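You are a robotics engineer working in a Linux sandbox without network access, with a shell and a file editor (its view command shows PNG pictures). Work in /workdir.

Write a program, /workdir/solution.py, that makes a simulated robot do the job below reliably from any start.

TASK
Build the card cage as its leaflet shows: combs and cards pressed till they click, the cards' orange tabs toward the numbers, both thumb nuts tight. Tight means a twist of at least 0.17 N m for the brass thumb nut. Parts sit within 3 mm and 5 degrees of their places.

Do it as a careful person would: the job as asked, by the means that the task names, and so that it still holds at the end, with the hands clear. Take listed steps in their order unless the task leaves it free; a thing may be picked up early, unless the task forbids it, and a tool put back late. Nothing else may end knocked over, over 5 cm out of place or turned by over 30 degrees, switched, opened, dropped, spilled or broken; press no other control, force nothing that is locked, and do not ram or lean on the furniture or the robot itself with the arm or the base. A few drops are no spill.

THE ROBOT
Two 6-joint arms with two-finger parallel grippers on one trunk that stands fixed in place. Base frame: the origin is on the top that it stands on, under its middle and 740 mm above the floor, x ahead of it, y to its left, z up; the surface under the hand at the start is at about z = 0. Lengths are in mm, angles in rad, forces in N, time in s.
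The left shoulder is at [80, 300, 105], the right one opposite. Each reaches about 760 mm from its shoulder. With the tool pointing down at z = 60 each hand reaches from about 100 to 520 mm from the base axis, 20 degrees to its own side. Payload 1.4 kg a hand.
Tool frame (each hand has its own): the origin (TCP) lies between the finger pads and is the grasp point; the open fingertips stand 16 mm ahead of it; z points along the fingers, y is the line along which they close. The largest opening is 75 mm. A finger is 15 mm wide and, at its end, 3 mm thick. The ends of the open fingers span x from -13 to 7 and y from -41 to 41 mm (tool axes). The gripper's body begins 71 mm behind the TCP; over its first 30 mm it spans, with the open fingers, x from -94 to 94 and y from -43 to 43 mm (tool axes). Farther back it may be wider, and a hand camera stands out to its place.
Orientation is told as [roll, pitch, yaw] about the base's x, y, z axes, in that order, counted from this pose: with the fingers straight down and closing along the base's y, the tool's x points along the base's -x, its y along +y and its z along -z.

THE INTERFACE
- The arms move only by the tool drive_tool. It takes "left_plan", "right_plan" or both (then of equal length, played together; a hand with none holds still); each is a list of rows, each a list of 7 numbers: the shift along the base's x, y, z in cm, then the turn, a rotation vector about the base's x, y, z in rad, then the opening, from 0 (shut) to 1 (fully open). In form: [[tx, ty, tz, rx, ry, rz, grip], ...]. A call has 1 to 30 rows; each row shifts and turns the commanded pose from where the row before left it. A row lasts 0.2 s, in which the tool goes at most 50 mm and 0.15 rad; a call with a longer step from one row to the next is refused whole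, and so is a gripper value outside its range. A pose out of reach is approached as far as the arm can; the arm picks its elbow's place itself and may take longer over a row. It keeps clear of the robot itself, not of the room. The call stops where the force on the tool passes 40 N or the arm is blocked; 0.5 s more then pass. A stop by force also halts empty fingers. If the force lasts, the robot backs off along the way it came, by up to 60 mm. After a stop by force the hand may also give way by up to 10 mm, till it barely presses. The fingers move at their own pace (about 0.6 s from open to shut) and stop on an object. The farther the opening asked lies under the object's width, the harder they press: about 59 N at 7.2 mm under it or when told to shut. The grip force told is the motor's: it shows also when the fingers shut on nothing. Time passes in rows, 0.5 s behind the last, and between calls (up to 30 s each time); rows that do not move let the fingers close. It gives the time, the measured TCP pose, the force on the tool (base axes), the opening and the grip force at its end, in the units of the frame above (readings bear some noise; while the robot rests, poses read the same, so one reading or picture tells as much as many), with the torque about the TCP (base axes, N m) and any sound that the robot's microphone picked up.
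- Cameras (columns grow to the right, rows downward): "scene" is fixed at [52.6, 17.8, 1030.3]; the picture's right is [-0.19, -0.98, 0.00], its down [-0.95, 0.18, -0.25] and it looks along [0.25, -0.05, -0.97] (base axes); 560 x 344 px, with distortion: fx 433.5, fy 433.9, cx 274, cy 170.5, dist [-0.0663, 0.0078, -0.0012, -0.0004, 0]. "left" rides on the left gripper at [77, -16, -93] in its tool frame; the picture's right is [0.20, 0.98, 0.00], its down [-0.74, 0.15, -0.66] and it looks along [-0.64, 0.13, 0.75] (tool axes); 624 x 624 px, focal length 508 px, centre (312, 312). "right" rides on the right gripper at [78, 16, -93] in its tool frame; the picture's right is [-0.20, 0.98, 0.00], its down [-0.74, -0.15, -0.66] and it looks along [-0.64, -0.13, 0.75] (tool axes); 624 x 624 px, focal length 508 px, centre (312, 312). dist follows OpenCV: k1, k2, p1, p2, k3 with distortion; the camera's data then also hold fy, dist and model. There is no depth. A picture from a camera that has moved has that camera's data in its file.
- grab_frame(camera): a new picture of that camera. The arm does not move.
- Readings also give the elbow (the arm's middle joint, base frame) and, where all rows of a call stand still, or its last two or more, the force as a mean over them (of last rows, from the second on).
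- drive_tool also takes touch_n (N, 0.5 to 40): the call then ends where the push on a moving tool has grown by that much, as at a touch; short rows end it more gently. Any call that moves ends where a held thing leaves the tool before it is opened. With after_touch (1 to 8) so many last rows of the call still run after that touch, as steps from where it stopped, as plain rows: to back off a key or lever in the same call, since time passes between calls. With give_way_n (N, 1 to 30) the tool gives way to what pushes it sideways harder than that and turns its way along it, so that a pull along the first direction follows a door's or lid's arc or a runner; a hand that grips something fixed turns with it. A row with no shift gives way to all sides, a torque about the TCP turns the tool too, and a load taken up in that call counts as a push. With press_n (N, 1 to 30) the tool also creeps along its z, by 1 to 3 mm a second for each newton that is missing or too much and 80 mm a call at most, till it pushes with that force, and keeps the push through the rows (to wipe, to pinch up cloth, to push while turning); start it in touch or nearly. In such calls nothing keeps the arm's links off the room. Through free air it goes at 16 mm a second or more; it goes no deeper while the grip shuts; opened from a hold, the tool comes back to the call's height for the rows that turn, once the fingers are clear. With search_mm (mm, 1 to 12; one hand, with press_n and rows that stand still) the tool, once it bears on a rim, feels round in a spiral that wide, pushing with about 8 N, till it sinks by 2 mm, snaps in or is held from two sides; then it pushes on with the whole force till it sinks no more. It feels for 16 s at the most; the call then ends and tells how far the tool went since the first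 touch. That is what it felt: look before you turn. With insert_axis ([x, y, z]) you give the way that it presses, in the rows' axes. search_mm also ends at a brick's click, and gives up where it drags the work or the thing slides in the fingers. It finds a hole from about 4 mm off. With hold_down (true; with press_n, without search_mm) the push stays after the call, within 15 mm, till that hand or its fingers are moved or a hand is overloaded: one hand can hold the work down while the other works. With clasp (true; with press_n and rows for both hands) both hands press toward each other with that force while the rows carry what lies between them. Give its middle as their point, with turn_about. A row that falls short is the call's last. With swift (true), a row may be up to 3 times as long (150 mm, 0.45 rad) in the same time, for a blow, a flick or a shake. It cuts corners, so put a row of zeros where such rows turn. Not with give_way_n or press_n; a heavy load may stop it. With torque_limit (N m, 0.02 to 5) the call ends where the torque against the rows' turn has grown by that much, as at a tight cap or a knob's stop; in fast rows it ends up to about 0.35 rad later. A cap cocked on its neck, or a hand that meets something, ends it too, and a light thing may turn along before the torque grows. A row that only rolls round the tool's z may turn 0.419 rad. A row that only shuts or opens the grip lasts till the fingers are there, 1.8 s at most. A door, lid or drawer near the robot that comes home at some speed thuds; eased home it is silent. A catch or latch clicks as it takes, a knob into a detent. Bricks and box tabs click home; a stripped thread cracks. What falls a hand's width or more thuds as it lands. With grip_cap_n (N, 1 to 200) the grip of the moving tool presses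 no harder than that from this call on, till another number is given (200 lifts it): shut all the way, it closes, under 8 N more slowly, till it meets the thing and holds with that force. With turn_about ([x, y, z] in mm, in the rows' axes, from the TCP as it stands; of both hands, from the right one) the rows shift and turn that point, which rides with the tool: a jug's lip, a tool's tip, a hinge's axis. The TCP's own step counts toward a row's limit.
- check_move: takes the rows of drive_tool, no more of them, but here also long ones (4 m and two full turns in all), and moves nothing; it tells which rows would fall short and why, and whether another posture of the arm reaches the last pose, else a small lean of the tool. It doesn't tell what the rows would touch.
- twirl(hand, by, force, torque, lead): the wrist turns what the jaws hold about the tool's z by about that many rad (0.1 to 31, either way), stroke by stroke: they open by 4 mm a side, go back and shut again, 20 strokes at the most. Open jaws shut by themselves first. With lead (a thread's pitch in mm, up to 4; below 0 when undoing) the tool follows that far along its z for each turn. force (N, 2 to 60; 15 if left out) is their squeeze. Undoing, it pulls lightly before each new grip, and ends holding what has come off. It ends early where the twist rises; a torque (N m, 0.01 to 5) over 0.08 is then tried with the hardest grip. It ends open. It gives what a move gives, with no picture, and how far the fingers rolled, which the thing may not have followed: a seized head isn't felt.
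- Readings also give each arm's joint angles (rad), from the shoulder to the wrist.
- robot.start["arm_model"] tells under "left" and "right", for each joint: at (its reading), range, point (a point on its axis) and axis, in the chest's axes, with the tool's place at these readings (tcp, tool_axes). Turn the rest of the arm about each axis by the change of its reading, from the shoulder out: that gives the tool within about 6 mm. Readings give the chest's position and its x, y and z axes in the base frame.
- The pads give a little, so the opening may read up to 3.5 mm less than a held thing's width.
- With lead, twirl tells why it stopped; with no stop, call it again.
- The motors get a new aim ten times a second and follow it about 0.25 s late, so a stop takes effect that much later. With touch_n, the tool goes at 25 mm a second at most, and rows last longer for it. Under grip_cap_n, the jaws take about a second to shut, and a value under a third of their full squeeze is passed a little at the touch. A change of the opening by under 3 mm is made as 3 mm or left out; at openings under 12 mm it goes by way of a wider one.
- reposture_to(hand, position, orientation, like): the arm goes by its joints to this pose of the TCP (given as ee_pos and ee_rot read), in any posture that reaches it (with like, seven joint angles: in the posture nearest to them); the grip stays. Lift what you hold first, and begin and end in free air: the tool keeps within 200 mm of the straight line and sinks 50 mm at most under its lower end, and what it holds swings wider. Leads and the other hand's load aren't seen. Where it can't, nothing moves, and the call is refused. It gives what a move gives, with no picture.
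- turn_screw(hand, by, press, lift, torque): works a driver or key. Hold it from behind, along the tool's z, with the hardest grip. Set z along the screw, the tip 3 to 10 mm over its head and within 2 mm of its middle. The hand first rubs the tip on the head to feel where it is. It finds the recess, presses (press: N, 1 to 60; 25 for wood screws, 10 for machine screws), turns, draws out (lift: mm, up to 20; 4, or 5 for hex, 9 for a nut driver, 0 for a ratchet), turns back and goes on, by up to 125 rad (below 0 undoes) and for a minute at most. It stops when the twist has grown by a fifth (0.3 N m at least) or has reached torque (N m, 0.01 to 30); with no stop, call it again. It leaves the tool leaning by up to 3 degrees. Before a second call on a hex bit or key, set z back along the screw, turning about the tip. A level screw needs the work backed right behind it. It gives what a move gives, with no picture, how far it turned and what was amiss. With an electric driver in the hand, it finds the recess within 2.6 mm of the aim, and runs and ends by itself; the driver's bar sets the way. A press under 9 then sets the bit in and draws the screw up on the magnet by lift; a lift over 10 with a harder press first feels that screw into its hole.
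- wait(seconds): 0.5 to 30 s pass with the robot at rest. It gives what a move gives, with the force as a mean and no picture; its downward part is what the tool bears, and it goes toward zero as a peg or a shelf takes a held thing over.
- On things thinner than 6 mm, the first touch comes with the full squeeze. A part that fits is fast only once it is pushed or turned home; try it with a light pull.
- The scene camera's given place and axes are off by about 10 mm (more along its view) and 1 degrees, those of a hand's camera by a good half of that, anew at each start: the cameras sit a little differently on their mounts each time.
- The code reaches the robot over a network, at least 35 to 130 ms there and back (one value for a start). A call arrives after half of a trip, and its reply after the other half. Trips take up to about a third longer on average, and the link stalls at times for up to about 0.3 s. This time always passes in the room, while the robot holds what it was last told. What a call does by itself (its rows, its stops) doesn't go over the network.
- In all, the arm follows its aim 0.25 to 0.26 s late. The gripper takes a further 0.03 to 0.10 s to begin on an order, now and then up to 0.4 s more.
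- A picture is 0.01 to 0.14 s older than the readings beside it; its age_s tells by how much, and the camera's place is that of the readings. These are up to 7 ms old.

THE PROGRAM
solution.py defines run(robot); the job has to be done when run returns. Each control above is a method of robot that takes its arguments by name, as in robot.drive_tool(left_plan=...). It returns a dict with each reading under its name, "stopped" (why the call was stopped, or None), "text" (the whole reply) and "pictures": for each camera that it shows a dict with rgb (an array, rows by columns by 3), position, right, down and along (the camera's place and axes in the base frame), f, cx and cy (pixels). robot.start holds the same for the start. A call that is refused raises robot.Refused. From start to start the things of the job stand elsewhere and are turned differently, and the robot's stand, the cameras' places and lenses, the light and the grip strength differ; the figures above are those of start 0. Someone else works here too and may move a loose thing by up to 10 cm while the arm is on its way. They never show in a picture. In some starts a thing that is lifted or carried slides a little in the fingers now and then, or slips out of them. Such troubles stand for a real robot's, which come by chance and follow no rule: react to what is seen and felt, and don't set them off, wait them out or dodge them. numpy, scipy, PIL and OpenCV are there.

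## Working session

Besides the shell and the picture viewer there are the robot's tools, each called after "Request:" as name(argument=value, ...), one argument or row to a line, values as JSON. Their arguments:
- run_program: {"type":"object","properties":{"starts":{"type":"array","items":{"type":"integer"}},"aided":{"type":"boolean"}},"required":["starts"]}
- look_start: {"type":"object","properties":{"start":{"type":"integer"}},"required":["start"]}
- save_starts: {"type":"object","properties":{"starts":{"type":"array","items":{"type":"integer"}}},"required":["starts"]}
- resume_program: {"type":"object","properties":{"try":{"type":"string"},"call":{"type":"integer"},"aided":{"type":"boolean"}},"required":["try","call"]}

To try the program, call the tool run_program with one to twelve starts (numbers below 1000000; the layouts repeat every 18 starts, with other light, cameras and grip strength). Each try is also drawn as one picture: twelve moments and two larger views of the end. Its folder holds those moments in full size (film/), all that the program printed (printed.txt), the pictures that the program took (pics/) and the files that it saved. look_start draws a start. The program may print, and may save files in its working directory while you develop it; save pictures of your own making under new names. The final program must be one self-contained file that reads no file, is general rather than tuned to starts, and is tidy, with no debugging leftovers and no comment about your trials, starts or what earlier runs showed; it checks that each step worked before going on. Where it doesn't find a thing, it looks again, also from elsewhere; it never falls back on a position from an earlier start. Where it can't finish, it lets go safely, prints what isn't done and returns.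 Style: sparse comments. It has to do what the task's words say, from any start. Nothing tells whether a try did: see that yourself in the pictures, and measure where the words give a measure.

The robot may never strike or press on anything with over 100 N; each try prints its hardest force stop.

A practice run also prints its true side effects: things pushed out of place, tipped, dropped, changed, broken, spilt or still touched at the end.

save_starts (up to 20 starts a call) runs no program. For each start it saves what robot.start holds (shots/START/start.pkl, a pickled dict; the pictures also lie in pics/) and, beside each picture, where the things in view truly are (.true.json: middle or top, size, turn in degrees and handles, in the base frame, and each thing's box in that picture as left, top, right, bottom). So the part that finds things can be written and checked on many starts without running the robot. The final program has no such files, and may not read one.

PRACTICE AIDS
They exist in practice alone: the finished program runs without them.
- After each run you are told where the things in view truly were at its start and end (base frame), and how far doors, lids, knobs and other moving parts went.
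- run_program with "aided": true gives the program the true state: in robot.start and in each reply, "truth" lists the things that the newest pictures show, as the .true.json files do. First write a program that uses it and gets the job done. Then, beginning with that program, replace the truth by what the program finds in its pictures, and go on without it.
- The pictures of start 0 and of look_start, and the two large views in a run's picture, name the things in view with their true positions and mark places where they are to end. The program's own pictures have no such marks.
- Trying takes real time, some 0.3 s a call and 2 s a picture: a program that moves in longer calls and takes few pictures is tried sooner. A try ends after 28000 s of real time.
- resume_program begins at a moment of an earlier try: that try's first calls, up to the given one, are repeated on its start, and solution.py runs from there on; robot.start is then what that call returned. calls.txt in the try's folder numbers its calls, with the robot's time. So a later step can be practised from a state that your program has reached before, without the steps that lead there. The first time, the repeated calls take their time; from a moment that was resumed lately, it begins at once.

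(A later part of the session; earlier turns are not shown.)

```bash
cd /workdir; cat lib/a_base.py lib/b_colours.py lib/c_shape.py lib/d_parts.py
```

```text
"""Builds the card cage: two combs, seven cards, two pillars, the bar and two thumb nuts."""
import collections
import contextlib
import dataclasses
import functools
import itertools
import operator

import cv2
import numpy as np
from scipy.sparse.csgraph import dijkstra
from scipy.spatial import ConvexHull, cKDTree
from scipy.spatial.transform import Rotation

PI = np.pi
UP = np.array([0., 0., 1.])
RNG = np.random.default_rng(1)
first = operator.itemgetter(0)


class Trouble(Exception):
    """A step did not work out."""


class NoWay(Trouble):
    """No free way leads to a posture."""


# ---------------------------------------------------------------- geometry

def Rx(a):
    c, s = np.cos(a), np.sin(a)
    return np.array([[1, 0, 0], [0, c, -s], [0, s, c]])


def Ry(a):
    c, s = np.cos(a), np.sin(a)
    return np.array([[c, 0, s], [0, 1, 0], [-s, 0, c]])


def Rz(a):
    c, s = np.cos(a), np.sin(a)
    return np.array([[c, -s, 0], [s, c, 0], [0, 0, 1]])


def T(R=np.eye(3), p=(0, 0, 0)):
    M = np.eye(4)
    M[:3, :3], M[:3, 3] = R, p
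    return M


def inv(M):
    return T(M[:3, :3].T, -M[:3, :3].T @ M[:3, 3])


def at(M, X):
    return np.asarray(X, float) @ M[:3, :3].T + M[:3, 3]


def moved(M, d):
    return T(M[:3, :3], M[:3, 3] + d)


def rotv(w):
    return Rotation.from_rotvec(w).as_matrix()


def nudge(M, d):
    """M shifted by d[:3] and turned about its own origin by d[3:]."""
    return T(rotv(d[3:]) @ M[:3, :3], M[:3, 3] + d[:3])


def gap(A, B):
    """The nudge that takes B to A."""
    return np.r_[A[:3, 3] - B[:3, 3], Rotation.from_matrix(A[:3, :3] @ B[:3, :3].T).as_rotvec()]


def norm(v):
    return np.linalg.norm(v, axis=-1)


def unit(v):
    return v / (norm(v)[..., None] + 1e-12)


def ramp(x, a, b):
    return np.clip((x - a) / (b - a), 0, 1)


def spread(mm, rad):
    return np.diag(np.r_[np.ones(3) * mm, np.ones(3) * rad] ** 2)


# ---------------------------------------------------------------- kinematics

SIGN = {'left': 1, 'right': -1}
DOWN = np.diag([-1., 1, -1])
FLANGE, TCP = Ry(PI / 2), np.array([166.3, 0, -44])
LOW = np.array([-2.5, -1.535, -1.1, -1.535, -1.42, -2.059])
HIGH = np.array([2.5, 2.059, 1.483, 1.535, 1.42, 2.059])


def chain(side, q):
    """The places of shoulder, elbow, forearm root and both wrist joints, and the tool's pose."""
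    R = Rz(q[0])
    shoulder = np.array([60, 300 * SIGN[side], 105.]) + 20 * R[:, 0]
    R = R @ Ry(q[1])
    elbow = shoulder + 264 * R[:, 2]
    R = R @ Ry(q[2])
    root = elbow + R @ [40, 0, 60]
    wrist = root + 205 * R[:, 0]
    R = R @ Ry(q[3])
    swivel = wrist + 74 * R[:, 0]
    R = R @ Rz(q[4]) @ Rx(q[5])
    return np.array([shoulder, elbow, root, wrist, swivel]), T(R @ FLANGE, swivel + R @ TCP)


def fk(side, q):
    return chain(side, q)[1]


def ik(side, M):
    """Joint angles for a tool pose; beyond their limits where it is out of reach."""
    R = M[:3, :3] @ FLANGE.T
    w = M[:3, 3] - R @ TCP - [60, 300 * SIGN[side], 105.]
    q1 = np.arctan2(w[1], w[0])
    Q = Rz(-q1) @ R
    pitch = np.arctan2(-Q[2, 0], Q[0, 0])
    r, z = np.hypot(w[0], w[1]) - 20 - 74 * np.cos(pitch), w[2] + 74 * np.sin(pitch)
    upper, fore, d = 264., np.hypot(245, 60), np.clip(np.hypot(r, z), 20, 516)
    q2 = np.arctan2(r, z) - np.arccos((upper ** 2 + d ** 2 - fore ** 2) / (2 * upper * d))
    q3 = PI / 2 + np.arctan2(60, 245) - np.arccos((upper ** 2 + fore ** 2 - d ** 2) / (2 * upper * fore))
    return np.array([q1, q2, q3, pitch - q2 - q3, np.arcsin(np.clip(Q[1, 0], -1, 1)), np.arctan2(-Q[1, 2], Q[1, 1])])


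def leeway(q):
    """How far joint angles stay from their limits, and the wrist from the shoulder's axis."""
    out = 20 + 264 * np.sin(q[1]) + 245 * np.cos(q[1] + q[2]) + 60 * np.sin(q[1] + q[2]) + 74 * np.cos(q[1:4].sum())
    return min(np.min(q - LOW), np.min(HIGH - q), (out - 70) / 300)


# ---------------------------------------------------------------- colours

# Per colour, with the table top as grey of brightness 1: hue and its tolerance in degrees,
# then the ramps (from, to) of saturation and of brightness that rise into it and fall out of it.
PALETTE = {
    'other': (0, 999, (-2, -1, 8, 9), (-2, -1, 8, 9)),
    'green': (143, 28, (.07, .18, 8, 9), (.03, .08, 8, 9)),
    'black': (0, 999, (-2, -1, .2, .35), (-2, -1, .45, .65)),
    'grey': (0, 999, (-2, -1, .1, .18), (.25, .42, 8, 9)),
    'cream': (45, 32, (.025, .05, .18, .28), (.2, .35, 8, 9)),
    'paper': (40, 35, (.025, .045, .16, .26), (.5, .8, 8, 9)),
    'white': (50, 45, (.012, .03, .12, .2), (.25, .42, 8, 9)),
    'brass': (44, 16, (.13, .28, 8, 9), (.08, .16, 8, 9)),
    'orange': (23, 13, (.3, .5, 8, 9), (.15, .3, 8, 9)),
    'red': (3, 14, (.25, .45, 8, 9), (.05, .12, 8, 9)),
    'yellow': (46, 13, (.2, .38, 8, 9), (.1, .2, 8, 9)),
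    'blue': (225, 22, (.1, .25, 8, 9), (.06, .14, 8, 9)),
}
CODE = {name: k for k, name in enumerate(PALETTE)}
HIDDEN, NOTHING = -2, -1
GLARE = np.array([1.06, 1.02, .92])  # overexposed spots count as cream


def tone(rgb):
    """Hue, saturation and brightness."""
    r, g, b = rgb[..., 0], rgb[..., 1], rgb[..., 2]
    value = (r + g + b) / 3
    x, y = r - (g + b) / 2, (g - b) * .866
    return np.degrees(np.arctan2(y, x)), np.hypot(x, y) / (value + .05) * 2 / 3, value


def likeness(code, tones):
    hue, tolerance, *ramps = list(PALETTE.values())[code]
    like = ramp(np.abs((tones[0] - hue + 180) % 360 - 180), tolerance * 1.2, tolerance * .7)
    for x, (a, b, c, d) in zip(tones[1:], ramps):
        like = like * ramp(x, a, b) * ramp(x, d, c)
    return like


# ---------------------------------------------------------------- shapes

def box(x, y, z):
    return np.array(list(itertools.product(x, y, z)), float)


def rod(x, y, r, z, n=24):
    turns = (np.arange(n) + .5) * 2 * PI / n
    return np.array([[x + r * np.cos(a), y + r * np.sin(a), h] for a in turns for h in z])


def hole(x, y, z, r, colour, n=10):
    """Outline points of a dark hole in a face that looks up (z above 0) or down."""
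    turns = np.arange(n) * 2 * PI / n
    return [[x + r * c, y + r * s, z, -s, c, 0, 0, 0, 1 if z > 0 else -1, -c, -s, 0, CODE[colour], CODE['other']]
            for c, s in zip(np.cos(turns), np.sin(turns))]


class Shape:
    """Convex solids (corners, colour), points along their edges, and boxes that enclose them.

    A face loses its colour where the cosine of the viewing angle is below `sheen`.
    """

    def __init__(self, solids, marks=(), step=3., bulk=None, sheen=0.):
        self.solids, self.sheen = solids, sheen
        self.corners = np.vstack([V for V, _ in solids])
        self.low, self.high = self.corners.min(0), self.corners.max(0)
        self.middle = (self.low + self.high) / 2
        self.bulk = [(T(p=(V.min(0) + V.max(0)) / 2), np.ptp(V, axis=0) / 2) for V in bulk or [self.corners]]
        self.parts, rows = [], list(marks)
        for V, colour in solids:
            hull, code = ConvexHull(V), CODE.get(colour, HIDDEN)
            self.parts.append((np.unique(hull.equations.round(5), axis=0), code, V.mean(0), norm(V - V.mean(0)).max()))
            for i, k in np.ndindex(hull.neighbors.shape if colour not in (None, 'grey') else (0, 0)):
                n1, n2 = hull.equations[[i, hull.neighbors[i, k]], :3]
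                if hull.neighbors[i, k] > i and n1 @ n2 < .9995:
                    a, b = V[np.delete(hull.simplices[i], k)]
                    n = max(1, int(norm(b - a) / step))
                    rows += [[*(a + (b - a) * (m + .5) / n), *unit(b - a), *n1, *n2, code, NOTHING] for m in range(n)]
        rows = np.array(rows).reshape(-1, 14)
        self.P, self.tangent, self.n1, self.n2 = (rows[:, k:k + 3] for k in (0, 3, 6, 9))
        self.inside, self.outside = rows[:, 12].astype(int), rows[:, 13].astype(int)

    def joined(self, other, M):
        """This shape with another one fixed to it at M."""
        shape = Shape(self.solids + [(at(M, V), colour) for V, colour in other.solids], step=4)
        shape.bulk = self.bulk + [(M @ N, half) for N, half in other.bulk]
        return shape

    def balls(self):
        """Points along the edges of the enclosing box, as balls of no radius."""
        rim = box(*[np.linspace(a, b, int((b - a) / 7) + 2) for a, b in zip(self.low, self.high)])
        rim = rim[((rim == self.low) | (rim == self.high)).sum(1) >= 2]
        return np.c_[rim, np.zeros(len(rim))]

    def skin(self):
        """Points on the faces, their normals scaled to the area that each counts for, and their colours."""
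        main, rows = self.solids[0][1], []
        body = np.vstack([V for V, colour in self.solids if colour == main])
        for V, colour, n in [(body, main, 58)] + [(V, colour, 3) for V, colour in self.solids if colour != main]:
            areas = np.ptp(V, axis=0).prod() / np.ptp(V, axis=0)
            areas *= 1 if V is body else 500 / areas.sum()
            for axis, sign in itertools.product(range(3), (1, -1)):
                k = np.arange(round(n * areas[axis] / areas.sum()) + (V is body)) + .5
                aims = V.min(0) + np.ptp(V, axis=0) * np.insert(np.c_[k / len(k), k * .618 % 1], axis, .5, 1)
                normal = sign * np.eye(3)[axis]
                eye = self.middle + 5000 * normal
                far, code = self.cast(eye, unit(aims - eye))
                rows += [[*(eye + t * unit(aim - eye)), *normal * areas[axis] / len(k), CODE[colour]]
                         for t, aim in zip(far[code == CODE[colour]], aims[code == CODE[colour]])]
        rows = np.float32(rows)
        return rows[:, :3], rows[:, 3:6], rows[:, 6].astype(int)

    def cast(self, eye, D):
        """Distance along each ray to the first solid, and that solid's colour."""
        far, colour = np.full(len(D), np.inf), np.full(len(D), NOTHING)
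        for E, code, centre, radius in self.parts:
            near = np.nonzero((centre - eye) @ (centre - eye) - (D @ (centre - eye)) ** 2 < radius ** 2)[0]
            if len(near):
                rate = D[near] @ E[:, :3].T
                t = -(E[:, :3] @ eye + E[:, 3]) / np.where(np.abs(rate) < 1e-9, 1e-9, rate)
                enter, leave = np.where(rate < 0, t, 0).max(1), np.where(rate >= 0, t, np.inf).min(1)
                hit = (enter < leave) & (enter < far[near])
                far[near[hit]], colour[near[hit]] = enter[hit], code
        return far, colour


# The cage's frame lies on its board, with slot 1 toward +y and the numbers toward -x.
# A part's frame lies at the middle of its underside and is turned as in the finished cage.
BOARD, PITCH, PIN_X, PIN_Y, STUD_Y, STUD_TOP = 11.6, 28., 41., 101., 124., 86.
CARDS = ['red', 'black', 'green', 'green', 'blue', 'yellow', 'white']


def cage_shape():
    sockets = [box((-33.2, 25.3), (k * PITCH - 4.4, k * PITCH + 4.4), (0, 12)) for k in range(-3, 4)]
    pins = [rod(x, y, 1.6, (0, 11), 4) for x in (PIN_X, -PIN_X) for y in (PIN_Y, -PIN_Y)]
    studs = [rod(0, y, r, z, 8) for y in (STUD_Y, -STUD_Y) for r, z in ((2.2, (0, STUD_TOP)), (6, (-6, 0)))]
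    board, spacer = (box((-51.8, 51.8), (-111.9, 111.9), z) for z in ((-1.06, 0), (-6, -1.06)))
    plate = box((-62, 62), (-138, 138), (-BOARD, -6))
    solids = [(board, 'green'), (plate, 'grey')] + [(V, 'black') for V in [spacer] + sockets]
    return Shape(solids + [(V, None) for V in pins + studs], step=4,
                 bulk=[plate, np.vstack([board, spacer]), np.vstack(sockets)] + pins + studs)


def comb_shape():
    solids = [box((-6, 6), (-106.1, 106.1), (0, 8.1))]
    slits = [-97.3] + [k * PITCH for k in range(-3, 4)] + [97.3]
    for a, b in zip(slits, slits[1:]):
        solids.append(np.vstack([box((-6, 6), (a + 1.2, b - 1.2), (8, 31.1)), box((-6, 6), (a + 3.8, b - 3.8), [35.2])]))
    holes = [mark for y in (PIN_Y, -PIN_Y) for z in (0, 8.1) for mark in hole(0, y, z, 1.9, 'cream')]
    return Shape([(V, 'cream') for V in solids], holes, 2.5)


def card_shape(colour):
    """A card. Its contacts and chips give no clean edges, but they tell which way round it lies."""
    faces = [(box((-43.7, 43.7), (-.8, .8), (7.3, 63)), colour), (box((-43.8, -34.2), (-2, 2), (55, 63.1)), 'orange')]
    contacts = box((-30, 22), (-.8, .8), (0, 7.3))
    chips = [(box(x, (-3.5, -.8), z), 'black') for x in ((-25, -7), (8, 23)) for z in ((16, 23), (29, 36))]
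    shape = Shape(faces + [(contacts, 'other'), (box((-30, 30), (-3.5, -.8), (14, 44)), None)], step=2)
    shape.skin = Shape(faces + [(contacts, 'brass')] + chips).skin
    return shape


def holder_shape():
    solids = [box((-37.7, 37.7), (-8.7, 8.7), (-5, 7))] + [box((28 * s, 37.7 * s), (-8.7, 8.7), (7, 20)) for s in (1, -1)]
    return Shape([(V, 'black') for V in solids], bulk=solids)


def bar_shape():
    V = np.vstack([box((-10, 10), (-132, 132), (0, 8.2)), box((-8, 8), (-134.1, 134.1), (0, 8.2))])
    return Shape([(V, 'red')], hole(0, STUD_Y, 8.2, 2.7, 'red') + hole(0, -STUD_Y, 8.2, 2.7, 'red'), sheen=.17)


def finger_solids():
    """The finger on the tool's +y side, its pad at y = 0."""
    levels = [box(x, y, [z]) for x, y, z in (((-6, 7.1), (-.3, 2.7), 16), ((-28.9, 7.1), (0, 7.5), -10.5),
                                             ((-51, 7.1), (2.3, 17.7), -35), ((-82, 7.1), (3, 30), -60))]
    return [(np.vstack(pair), None) for pair in zip(levels, levels[1:])]


def finger_outline(width):
    """The edges of both fingers that the hand's camera sees against the background."""
    corners = np.array([[-50.95, 2.31, -35], [-6.05, -.29, 14.98], [7.11, -.29, 16], [7.11, 2.74, 16],
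                        [7.05, 7.5, -10.54], [7.1, 17.66, -35]]) + [0, width / 2, 0]
    outward = np.array([[0, -1, 0], [0, -1, 0], [0, 0, 1], [0, 1, 0], [0, 1, 0]])
    marks = [[*(a + (b - a) * (k + 1) / (n + 1)) * flip, *unit(b - a) * flip, .64, 0, -.75, *out * flip, CODE['black'], 0]
             for flip in ([1, 1, 1], [1, -1, 1])
             for a, b, out, n in zip(corners, corners[1:], outward, (40, 5, 2, 12, 24)) for k in range(n)]
    return Shape([(box((-1, 1), (-1, 1), (-1, 1)), None)], marks)


CAGE, COMB, BAR, HOLDER = cage_shape(), comb_shape(), bar_shape(), holder_shape()
CARD = {colour: card_shape(colour) for colour in CARDS}
PILLAR = Shape([(rod(0, 0, 7.45, (0, 68.3)), 'brass')], hole(0, 0, 68.3, 2.5, 'brass'), 2)
PEG = Shape([(rod(0, 0, 12.9, (-4, 0)), 'black'), (rod(0, 0, 2, (0, 13), 4), None)],
            bulk=[box((-12, 12), (-12, 12), (-4, 0)), box((-2, 2), (-2, 2), (0, 13))])
NUT = Shape([(rod(0, 0, 12.55, (3.9, 13), 36), 'brass'), (rod(0, 0, 7.05, (0, 3.9), 18), 'brass')],
            hole(0, 0, 13, 2.6, 'brass') + hole(0, 0, 0, 2.6, 'brass'), 2)
LEAFLET = Shape([(np.array([[x, y, z] for y in (-210, 210) for x, z in ((-96, 0), (96, 0), (0, 265))]), 'paper')], step=8)
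LEAFLET.bulk = [(T(Ry(s * .348), [-s * 29, 0, 126]), np.array([20, 210, 141.])) for s in (1, -1)]
LEAFLET_FOOT = Shape([(box((-6, 6), (-210, 210), (0, 1)), 'paper')])
BOARD_TOP = Shape([(box((-52, 52), (-112, 112), (-1, 0)), 'green')])
BOUNDS = [box((-900, 600), (-900, -367), (-20, 1500)), box((320, 600), (-900, 1200), (-20, 1500)),
          box((-160, 600), (485, 1200), (-20, 275))]
BENCH = Shape([(V, None) for V in BOUNDS], bulk=BOUNDS)
TRAY = Shape([(box((-45, 45), (-45, 45), (0, 22)), 'red')], step=4)
REST = Shape([(box((-16, 16), (-5, 5), (0, 9)), 'black')], step=2)
FINGER = Shape(finger_solids())
PALM = Shape([(box((-100, 8), (-50, 50), (-100, -60)), None), (box((-84, -4), (-40, 40), (-200, -100)), None)])
CAMERA = Shape([(box((50, 115), (-40, 40), (-135, -70)), None), (box((-4, 60), (-14, 14), (-135, -100)), None)])
LINK = Shape([(box((-45, 45), (-45, 45), (-45, 305)), None)])
STANDS = [box((15, 105), (y - 45, y + 45), (0, 70)) for y in (300, -300)]
STANDS += [box((20, 100), (y - 102, y + 102), (0, 4)) for y in (300, -300)]
STANDS += [box((-90, 42), (-48, 48), (0, 40)), box((-70, 15), (-28, 28), (0, 900))]
TRUNK = Shape([(V, None) for V in STANDS], bulk=STANDS)
MIRROR = np.diag([1., -1, 1, 1])


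def hand_covers(tool, width):
    apart = T(p=[0, width / 2, 0])
    return [(FINGER, tool @ apart), (FINGER, tool @ MIRROR @ apart), (PALM, tool)]


def link_cover(a, b):
    along = unit(b - a)
    across = unit(np.cross(along, UP + [1e-6, 0, 0]))
    return LINK, T(np.array([across, np.cross(along, across), along]).T, a)


def finger_balls():
    balls = []
    for z in (14.5, 11, 7, 3, -2, -8, -15, -23, -33, -45, -59):
        r = np.interp(-z, (-16, 10.5, 35, 60), (1.5, 3.8, 8.9, 15))
        back = np.interp(-z, (-16, 35, 71), (-6, -51, -94))
        balls += [[x, r, z, r] for x in np.linspace(7.1 - r, back + r, int((7 - back) / (1.6 * r + 1.5)) + 1)]
    return np.array(balls)


FINGER_BALLS = finger_balls()
HAND_BALLS = np.array([[x, y, -82, 15] for x in (-80, -56, -32, -8) for y in (-32, -11, 11, 32)]
                      + [[-44, 0, z, 34] for z in (-110, -135, -160)] + [[-78, 0, -108, 20]]
                      + [[x, 0, -122 + x / 4, 13] for x in (-5, 15, 35, 55)]
                      + [[84, y, -101, 29] for y in (14, -14)], float)


def hand_balls(width):
    finger = FINGER_BALLS + [0, width / 2, 0, 0]
    return np.vstack([finger, finger * [1, -1, 1, 1], HAND_BALLS])


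class Thing:
    """Something in the room. What has to be looked for has a kind."""

    def __init__(self, name, shape, M=None, kind=None):
        self.name, self.shape, self.M, self.kind = name, shape, M, kind
        self.home, self.hemmed, self.misses = None, None, 0
        self.fresh = self.doubtful = self.clicked = self.done = False

    @property
    def centre(self):
        return at(self.M, self.shape.middle)
```

```bash
cd /workdir; cat lib/e_vision.py lib/f_find.py
```

```text
# ---------------------------------------------------------------- pictures

def camera_pose(picture):
    axes = np.array([picture['right'], picture['down'], picture['along']]).T
    return T(Rotation.from_matrix(axes).as_matrix(), picture['position'])


class View:
    """A picture with its camera's pose; `covers` are the (shape, pose) pairs of the robot that hide part of it."""

    def __init__(self, picture, C, white, covers=()):
        self.picture, self.C, self.white, self.covers = picture, C, white, list(covers)
        self.f, self.c = picture['f'], np.array([picture['cx'], picture['cy']]) - .5
        raw = cv2.GaussianBlur(picture['rgb'].astype(np.float32), (0, 0), .7)
        glare = (ramp(raw.max(-1), 243, 253) * ramp(raw.min(-1), 200, 220))[..., None]
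        self.rgb = np.float32((1 - glare) * raw / white + glare * (raw / white).mean(-1, keepdims=True) * GLARE)
        self.size = np.array(self.rgb.shape[1::-1])

    @property
    def eye(self):
        return self.C[:3, 3]

    def project(self, X):
        local = (X - self.eye) @ self.C[:3, :3]
        return local[..., :2] / np.maximum(local[..., 2:], 1) * self.f + self.c

    def rays(self, U):
        flat = (np.asarray(U, float) - self.c) / self.f
        return unit(np.concatenate([flat, np.ones_like(flat[..., :1])], -1)) @ self.C[:3, :3].T

    def sample(self, U):
        U = U.astype(np.float32)
        return cv2.remap(self.rgb, U[..., 0], U[..., 1], cv2.INTER_LINEAR, borderMode=cv2.BORDER_REPLICATE)

    def tones(self):
        return tone(cv2.resize(self.rgb, None, fx=.5, fy=.5, interpolation=cv2.INTER_AREA))

    def within(self, U, rim=3):
        return ((U > rim) & (U < self.size - 1 - rim)).all(-1)


def cast(things, eye, D):
    far, colour = np.full(len(D), np.inf), np.full(len(D), NOTHING)
    for shape, M in things:
        t, code = shape.cast(at(inv(M), eye), D @ M[:3, :3])
        hit = t < far
        far[hit], colour[hit] = t[hit], code[hit]
    return far, colour


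def outline(view, shape, M, others):
    """The points of a shape's outline that a view should show, their normals, and the colours on both sides."""
    eye = unit(at(inv(M), view.eye) - shape.P)
    d1, d2, mark = (eye * shape.n1).sum(1), (eye * shape.n2).sum(1), shape.outside >= 0
    X = at(M, shape.P)
    U = view.project(X)
    i = np.nonzero(np.where(mark, d1 > .3, (d1 - shape.sheen) * (d2 - shape.sheen) < 0) & view.within(U, 4))[0]
    X, U, mark = X[i], U[i], mark[i]
    if not len(i):
        return i, U, i, i
    N = unit(view.project(X + .3 * shape.tangent[i] @ M[:3, :3].T) - U)[:, ::-1] * [-1, 1]
    out = np.where(mark[:, None], shape.n2[i], shape.n1[i] + shape.n2[i]) @ M[:3, :3].T
    N *= np.where(((view.project(X + .1 * out) - U) * N).sum(1) < 0, -1, 1)[:, None]
    rays = view.rays(np.vstack([U + k * N for k in (0, -1.5, 1.5, 3)]))
    far, colour = (a.reshape(4, -1) for a in cast([(shape, M), *others, *view.covers], view.eye, rays))
    distance = norm(X - view.eye)
    outside = np.where(mark, shape.outside[i], colour[2])
    ok = (far[0] > distance - .7) & (far[2:] > distance - 4).all(0) & (colour[:2] != HIDDEN).all(0)
    ok &= mark | (colour[1] == shape.inside[i]) & (outside != shape.inside[i])
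    return i[ok], N[ok], shape.inside[i][ok], np.where(outside == CODE['paper'], 0, np.maximum(outside, 0))[ok]


def edges(view, U, N, inside, outside, reach):
    """For each point, the offsets along its normal and how much each looks like the expected edge."""
    t = np.arange(-reach - 3, reach + 4)
    line = U[:, None] + t[:, None] * N[:, None]
    P = sum(view.sample(line + k * (N[:, ::-1] * [1, -1])[:, None]) for k in (-1.2, 0, 1.2)) / 3
    g = norm(P[:, :-2] - P[:, 2:])
    a, b, c = g[:, 1:-3], g[:, 2:-2], g[:, 3:-1]
    before, after = (P[:, :-6] + P[:, 1:-5]) / 2, (P[:, 6:] + P[:, 5:-1]) / 2
    q = np.zeros_like(b)
    for k, m in set(zip(inside, outside)):
        rows = (inside == k) & (outside == m)
        inner, outer = tone(before[rows]), tone(after[rows])
        behind = np.maximum(likeness(m, outer), .5 * ramp(outer[2], .35, .2))
        q[rows] = likeness(k, inner) * behind * (1 - .8 * likeness(k, outer) * (k != CODE['other']))
    q *= (b >= a) & (b > c) & view.within(line[:, 3:-3], 2)
    faint = .012 + .03 * P[:, 3:-3].mean(-1)
    return t[3:-3] + np.clip(.5 * (a - c) / np.minimum(a - 2 * b + c, -1e-6), -.5, .5), q * b * b / (b * b + faint ** 2)


class Fit:
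    """A shape's pose from its edges in some views, with M0 and cov as what was known before."""

    def __init__(self, shape, M0, cov, views, others=(), reach=(12, 6, 3), start=None):
        M, W0 = M0 if start is None else start, np.linalg.inv(cov)
        H, self.found, self.count, self.trace = W0, 0, 0, {}
        for R in reach:
            data = []
            for view in views:
                i, N, inside, outside = outline(view, shape, M, others)
                if len(i) > 2:
                    U = view.project(at(M, shape.P[i]))
                    data.append((view, shape.P[i], N, U, *edges(view, U, N, inside, outside, R)))
            for sigma in np.maximum(R * np.array([.7, .5, .35, .25, .17]), .7):
                H, g, self.found, self.count = W0.copy(), -W0 @ gap(M, M0), 0, 0
                for view, P, N, U, t, q in data:
                    X = at(M, P)
                    V = view.project(X)
                    r = t - ((V - U) * N).sum(1)[:, None]
                    w = q * np.exp(-.5 * (r / sigma) ** 2)
                    r, w = (w * r).sum(1) / (w.sum(1) + 1e-9), w.sum(1) / (w.sum(1) + .15)
                    G = np.stack([((view.project(X + .1 * e) - V) * N).sum(1) * 10 for e in np.eye(3)], 1)
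                    J = np.hstack([G, np.cross(X - M[:3, 3], G)])
                    weighted = J.T * w / (1.5 ** 2 + (sigma / 2) ** 2)
                    H += weighted @ J
                    g += weighted @ r
                    self.found += (w > .5).sum()
                    self.count += len(w)
                    self.trace[id(view)] = (V, N, r, w, P)  # dev
                M = nudge(M, np.linalg.solve(H, g))
        self.M, self.cov, self.share = M, np.linalg.inv(H), self.found / max(self.count, 1)


def shifts(shape, M, view, others, radius, most=1):
    """The picture shifts, within a radius, that best lay a shape's outline on edges."""
    i, N, inside, outside = outline(view, shape, M, others)
    if len(i) < 6:
        return [np.zeros(2)]
    q = edges(view, view.project(at(M, shape.P[i])), N, inside, outside, int(radius * 1.42) + 2)[1]
    q = cv2.GaussianBlur(cv2.dilate(q, np.ones((1, 3))), (0, 1), 2)
    S = np.array(list(itertools.product(range(-radius, radius + 1, 2), repeat=2)), float)
    score = q[np.arange(len(i)), np.rint(S @ N.T).astype(int) + q.shape[1] // 2].mean(1)
    best = []
    for _ in range(most):
        best.append(S[score.argmax()])
        score[norm(S - best[-1]) < 12] = 0
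    return best


def slid(M, shape, view, pixels):
    """M moved across a view by so many pixels."""
    depth = (at(M, shape.middle) - view.eye) @ view.C[:3, 2]
    return moved(M, view.C[:3, :2] @ (pixels / view.f) * depth)


def search(shape, M, cov, view, others):
    """The best fit in one view, looked for as widely as the doubt about the pose asks."""
    def merit(fit):
        return fit.found - (fit.count - fit.found + gap(fit.M, M) @ np.linalg.solve(cov, gap(fit.M, M))) / 2

    doubt = np.sqrt(cov.diagonal()[:3].sum()) * view.f / norm(at(M, shape.middle) - view.eye)
    fits = [Fit(shape, M, cov, [view], others, (9, 5, 3))]
    if doubt > 7:
        starts = [slid(M, shape, view, s) for s in shifts(shape, M, view, others, int(min(80, doubt * 2)), 4)]
        starts += [starts[0] @ T(p=[0, y, 0]) for y in (PITCH, -PITCH) if doubt > 30 and shape.high[1] > 100]
        fits += [Fit(shape, M, cov, [view], others, (16, 9, 5, 3), start) for start in starts]
    return max(fits, key=merit)


def table_white(views):
    """The colour of the lit table top in front of the robot."""
    grid, found = box(np.arange(60, 330, 6), np.arange(-340, 340, 6), [0]), []
    for view in views:
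        U = view.project(grid)
        free = view.within(U) & np.isinf(cast(view.covers, view.eye, unit(grid - view.eye))[0])
        found += list(view.picture['rgb'][tuple(np.rint(U[free]).astype(int).T[::-1])] + .1)
    value = np.mean(found, 1)
    hues = np.array(found) / value[:, None]
    return hues[(norm(hues - np.median(hues, 0)) < .05) & (value > 60)].mean(0) * np.percentile(value, 65)


# ---------------------------------------------------------------- finding things

GRID = 2.5
CAMERA_DOUBT = spread(2.2, .008)


def refine(shape, M, cov, views, others):
    """Fits a shape in the views that show it best, each with its own camera error; gives share found and pose."""
    def worth(view):
        U = view.project(at(M, shape.P[outline(view, shape, M, others)[0]]))
        return len(U) * np.linalg.det(np.cov(U.T) + np.eye(2)) ** .3 if len(U) > 8 else 0

    near = [view for view in views if view.within(view.project(at(M, shape.corners[::3]))).any()]
    fits = []
    for view in sorted(near, key=worth, reverse=True)[:6]:
        if fits and worth(view) == 0:
            break
        S = cov + CAMERA_DOUBT
        fits.append(fit := search(shape, M, S, view, others))
        if fit.share > .5:
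            gain = cov @ np.linalg.inv(S)
            M, cov = nudge(M, gain @ gap(fit.M, M)), cov - gain @ (S - fit.cov) @ gain.T
    shares = sorted(fit.found / (fit.count + 3) for fit in fits) or [0]
    return np.average(shares, weights=np.linspace(1, 2, len(shares))), M


class Plan:
    """A patch of the table seen from above: maps of how well some views agree on a colour at a height."""

    def __init__(self, views, low, high, scenery):
        self.views, self.low, self.known = views, np.array(low, float), {}
        self.size = tuple(((np.array(high) - low) / GRID).astype(int)[::-1])
        self.ground = np.stack(np.meshgrid(*map(np.arange, self.size))[::-1], -1) * GRID + self.low
        for view in views:
            self.known[view] = (np.full(156 * 156, np.inf), np.full(156 * 156, NOTHING))
            self.cover(view.covers, [view])
        self.cover(scenery)

    def cover(self, things, views=None):
        """Notes known things, which hide what lies behind them and explain their own colour."""
        self.layers = {}
        for view in views or self.views:
            pixels = (np.stack(np.meshgrid(np.arange(156), np.arange(156)), -1).reshape(-1, 2) + .5) * view.size / 156 - .5
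            (far, colour), (nearest, colours) = cast(things, view.eye, view.rays(pixels)), self.known[view]
            colours[far < nearest] = colour[far < nearest]
            np.minimum(nearest, far, out=nearest)

    def layer(self, code, z):
        if (code, z) not in self.layers:
            X, total, weight = np.dstack([self.ground, np.full(self.size[::-1], z)]).astype(np.float32), 0, .5
            for view in self.views:
                far, colour = (a.reshape(156, 156) for a in self.known[view])
                explained = np.isin(colour, (code, HIDDEN, CODE['paper']))
                far = cv2.erode(np.where(explained, 0, np.minimum(far, 900)).astype(np.float32), np.ones((3, 3)))
                U = ((view.project(X) + .5) / view.size).astype(np.float32)
                like, far = (cv2.remap(a, U * len(a) - .5, None, cv2.INTER_LINEAR)
                             for a in (likeness(code, view.tones).astype(np.float32), far))
                distance = norm(X - view.eye)
                trust = (distance < far + 9) * ramp(distance, 750, 250)
                total, weight = total + trust * like, weight + trust
            self.layers[code, z] = (total / weight).astype(np.float32)
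        return self.layers[code, z]

    def candidates(self, shape, rest, turns, most, taken=()):
        """The best poses, with their scores, for a shape that rests in a given way and is turned by one of `turns`."""
        corners = at(rest, shape.corners)
        low, high = corners.min(0), corners.max(0)
        reach = np.arange(-(n := int(norm(corners[:, :2]).max() / GRID) + 5), n + 1) * GRID
        slices = []
        for share in (.6,) if high[2] - low[2] < 25 else (.3, .6, .93):
            z = round(low[2] + share * (high[2] - low[2]))
            X = at(inv(rest), box(reach, reach, [z]))
            masks = {}
            for E, code, _, _ in shape.parts:
                masks[code] = masks.get(code, False) | ((X @ E[:, :3].T + E[:, 3]).max(1) < 1.4).reshape(len(reach), -1)
            for code, mask in masks.items():
                if code > 0 and code != CODE['grey'] and mask.any():
                    inner, outer = (cv2.dilate(np.float32(mask), np.ones((k, k))) for k in (3, 9))
                    slices.append((self.layer(code, z), np.float32(mask / mask.sum() - .6 * (outer - inner) / (outer - inner).sum())))
        scores = []
        for turn in turns:
            A = cv2.getRotationMatrix2D((n, n), np.degrees(turn), 1)
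            scores.append(sum(cv2.filter2D(layer, -1, cv2.warpAffine(kernel, A, kernel.shape), borderType=cv2.BORDER_CONSTANT)
                              for layer, kernel in slices) / len(slices))
        best, turn, found = np.max(scores, 0), np.argmax(scores, 0), []
        for point in taken:
            best[norm((self.ground - point[:2]) / (55, 26)) < 1] = 0
        for _ in range(most):
            spot = np.unravel_index(best.argmax(), best.shape)
            found.append((best[spot], T(Rz(turns[turn[spot]]), [*self.ground[spot], 0]) @ rest))
            best[norm(self.ground - self.ground[spot]) < 10 + n * GRID * .4] = 0
        return found

    def evidence(self, view, codes):
        """Maps of how much each pixel speaks for some colours rather than for what is known, and of the free depth."""
        size = view.tones[0].shape
        far, colour = (cv2.resize(np.float32(a).reshape(156, 156), size, interpolation=0) for a in self.known[view])
        expected = np.zeros(size)
        for code in set(np.unique(colour).astype(int)) - {NOTHING}:
            like = 1 if code in (HIDDEN, CODE['paper']) else likeness(code, view.tones)
            expected = np.maximum(expected, like * cv2.dilate(np.uint8(colour == code), np.ones((7, 7))))
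        likes = [likeness(code, view.tones) for code in codes]
        maps = [cv2.GaussianBlur(np.float32(like - np.maximum(expected, 1 - like)), (0, 0), 1.5) for like in likes]
        far[[0, -1]] = far[:, [0, -1]] = 0
        return np.array(maps), far

    def poses(self, shape, levels, most):
        """The best poses for a shape that may lie or lean in any way, with the area in mm² that speaks for each."""
        points, normals, codes = shape.skin
        main, body = codes[0], points[codes == codes[0]]
        middle = (body.min(0) + body.max(0)) / 2
        points = points - middle
        codes, channel = np.unique(codes, return_inverse=True)
        evidence = {view: self.evidence(view, codes) for view in self.views}
        corners = box(*zip(shape.low, shape.high)) - middle

        def score(R, p):
            p[:, 2] = np.maximum(p[:, 2], -(R[:, 2] @ corners.T).min(1) - 3)
            total = np.zeros(len(R))
            for view, (maps, far) in evidence.items():
                i = np.nonzero(view.within(view.project(p), -150))[0]
                distance = norm(p[i] - view.eye)
                facing = np.float32(np.einsum('ni,nij->nj', unit(view.eye - p[i]), R[i])) @ normals.T
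                x, y, z = (np.float32(R[i].transpose(0, 2, 1) @ axis) @ points.T + np.float32((p[i] - view.eye) @ axis)[:, None]
                           for axis in view.C[:3, :3].T)
                u, v = (np.clip(a / np.maximum(z, 1) * np.float32(view.f / 2) + np.float32(c / 2), 0, len(far) - 1).astype(int)
                        for a, c in zip((x, y), view.c))
                seen = (facing > 0) & (x * x + y * y + z * z < (far[v, u] + 4) ** 2)
                total[i] += (maps[channel, v, u] * facing * seen).sum(1) * ramp(distance, 750, 250)
            return total

        def tilts(sizes):
            return Rotation.from_rotvec(RNG.normal(size=(len(sizes), 3)) * sizes[:, None]).as_matrix()

        n, volume = 24000, np.float64([self.layer(main, z) for z in levels]).ravel() + 1e-3
        seeds = [RNG.choice(len(odds), n // 2, p=odds / odds.sum()) for odds in (volume ** 2, volume ** 6)]
        level, spot = np.divmod(np.ravel(seeds), np.prod(self.size))
        p = np.c_[self.ground.reshape(-1, 2)[spot], levels[level]]
        R = Rotation.from_rotvec(RNG.uniform(-PI, PI, (n, 1)) * UP).as_matrix() @ tilts(RNG.random(n) ** 2 * .7)
        R = R @ Rotation.create_group('O').as_matrix()[RNG.integers(24, size=n)]
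        best, flips = score(R, p), Rotation.create_group('D2').as_matrix()
        for most_kept, rounds, size in ((2000, 15, 14), (500, 60, 9), (160, 150, 6)):
            cells = collections.defaultdict(itertools.count)
            keep = [k for k in np.argsort(-best) if next(cells[tuple(p[k] // 30)]) < most_kept / 12][:most_kept]
            R, p, best, n = R[keep], p[keep], best[keep], len(keep)
            for k in range(rounds):
                sizes = size * RNG.random(n) ** 1.5
                S = tilts(sizes / norm(points).max() * RNG.uniform(0, 2, n)) @ R @ flips[RNG.integers(4, size=n) * (k % 3 == 0)]
                q = p + RNG.normal(size=(n, 3)) * (sizes * RNG.random(n))[:, None]
                better = (new := score(S, q)) > best
                R[better], p[better], best[better] = S[better], q[better], new[better]
        found = []
        for k in np.argsort(-best):
            M = T(R[k], p[k]) @ T(p=-middle)
            if all(norm(at(M, shape.skin[0])[:, None] - at(N, shape.skin[0])).min(1).mean() > 7 for _, N in found):
                found.append((best[k], M))
        return found[:most]
```

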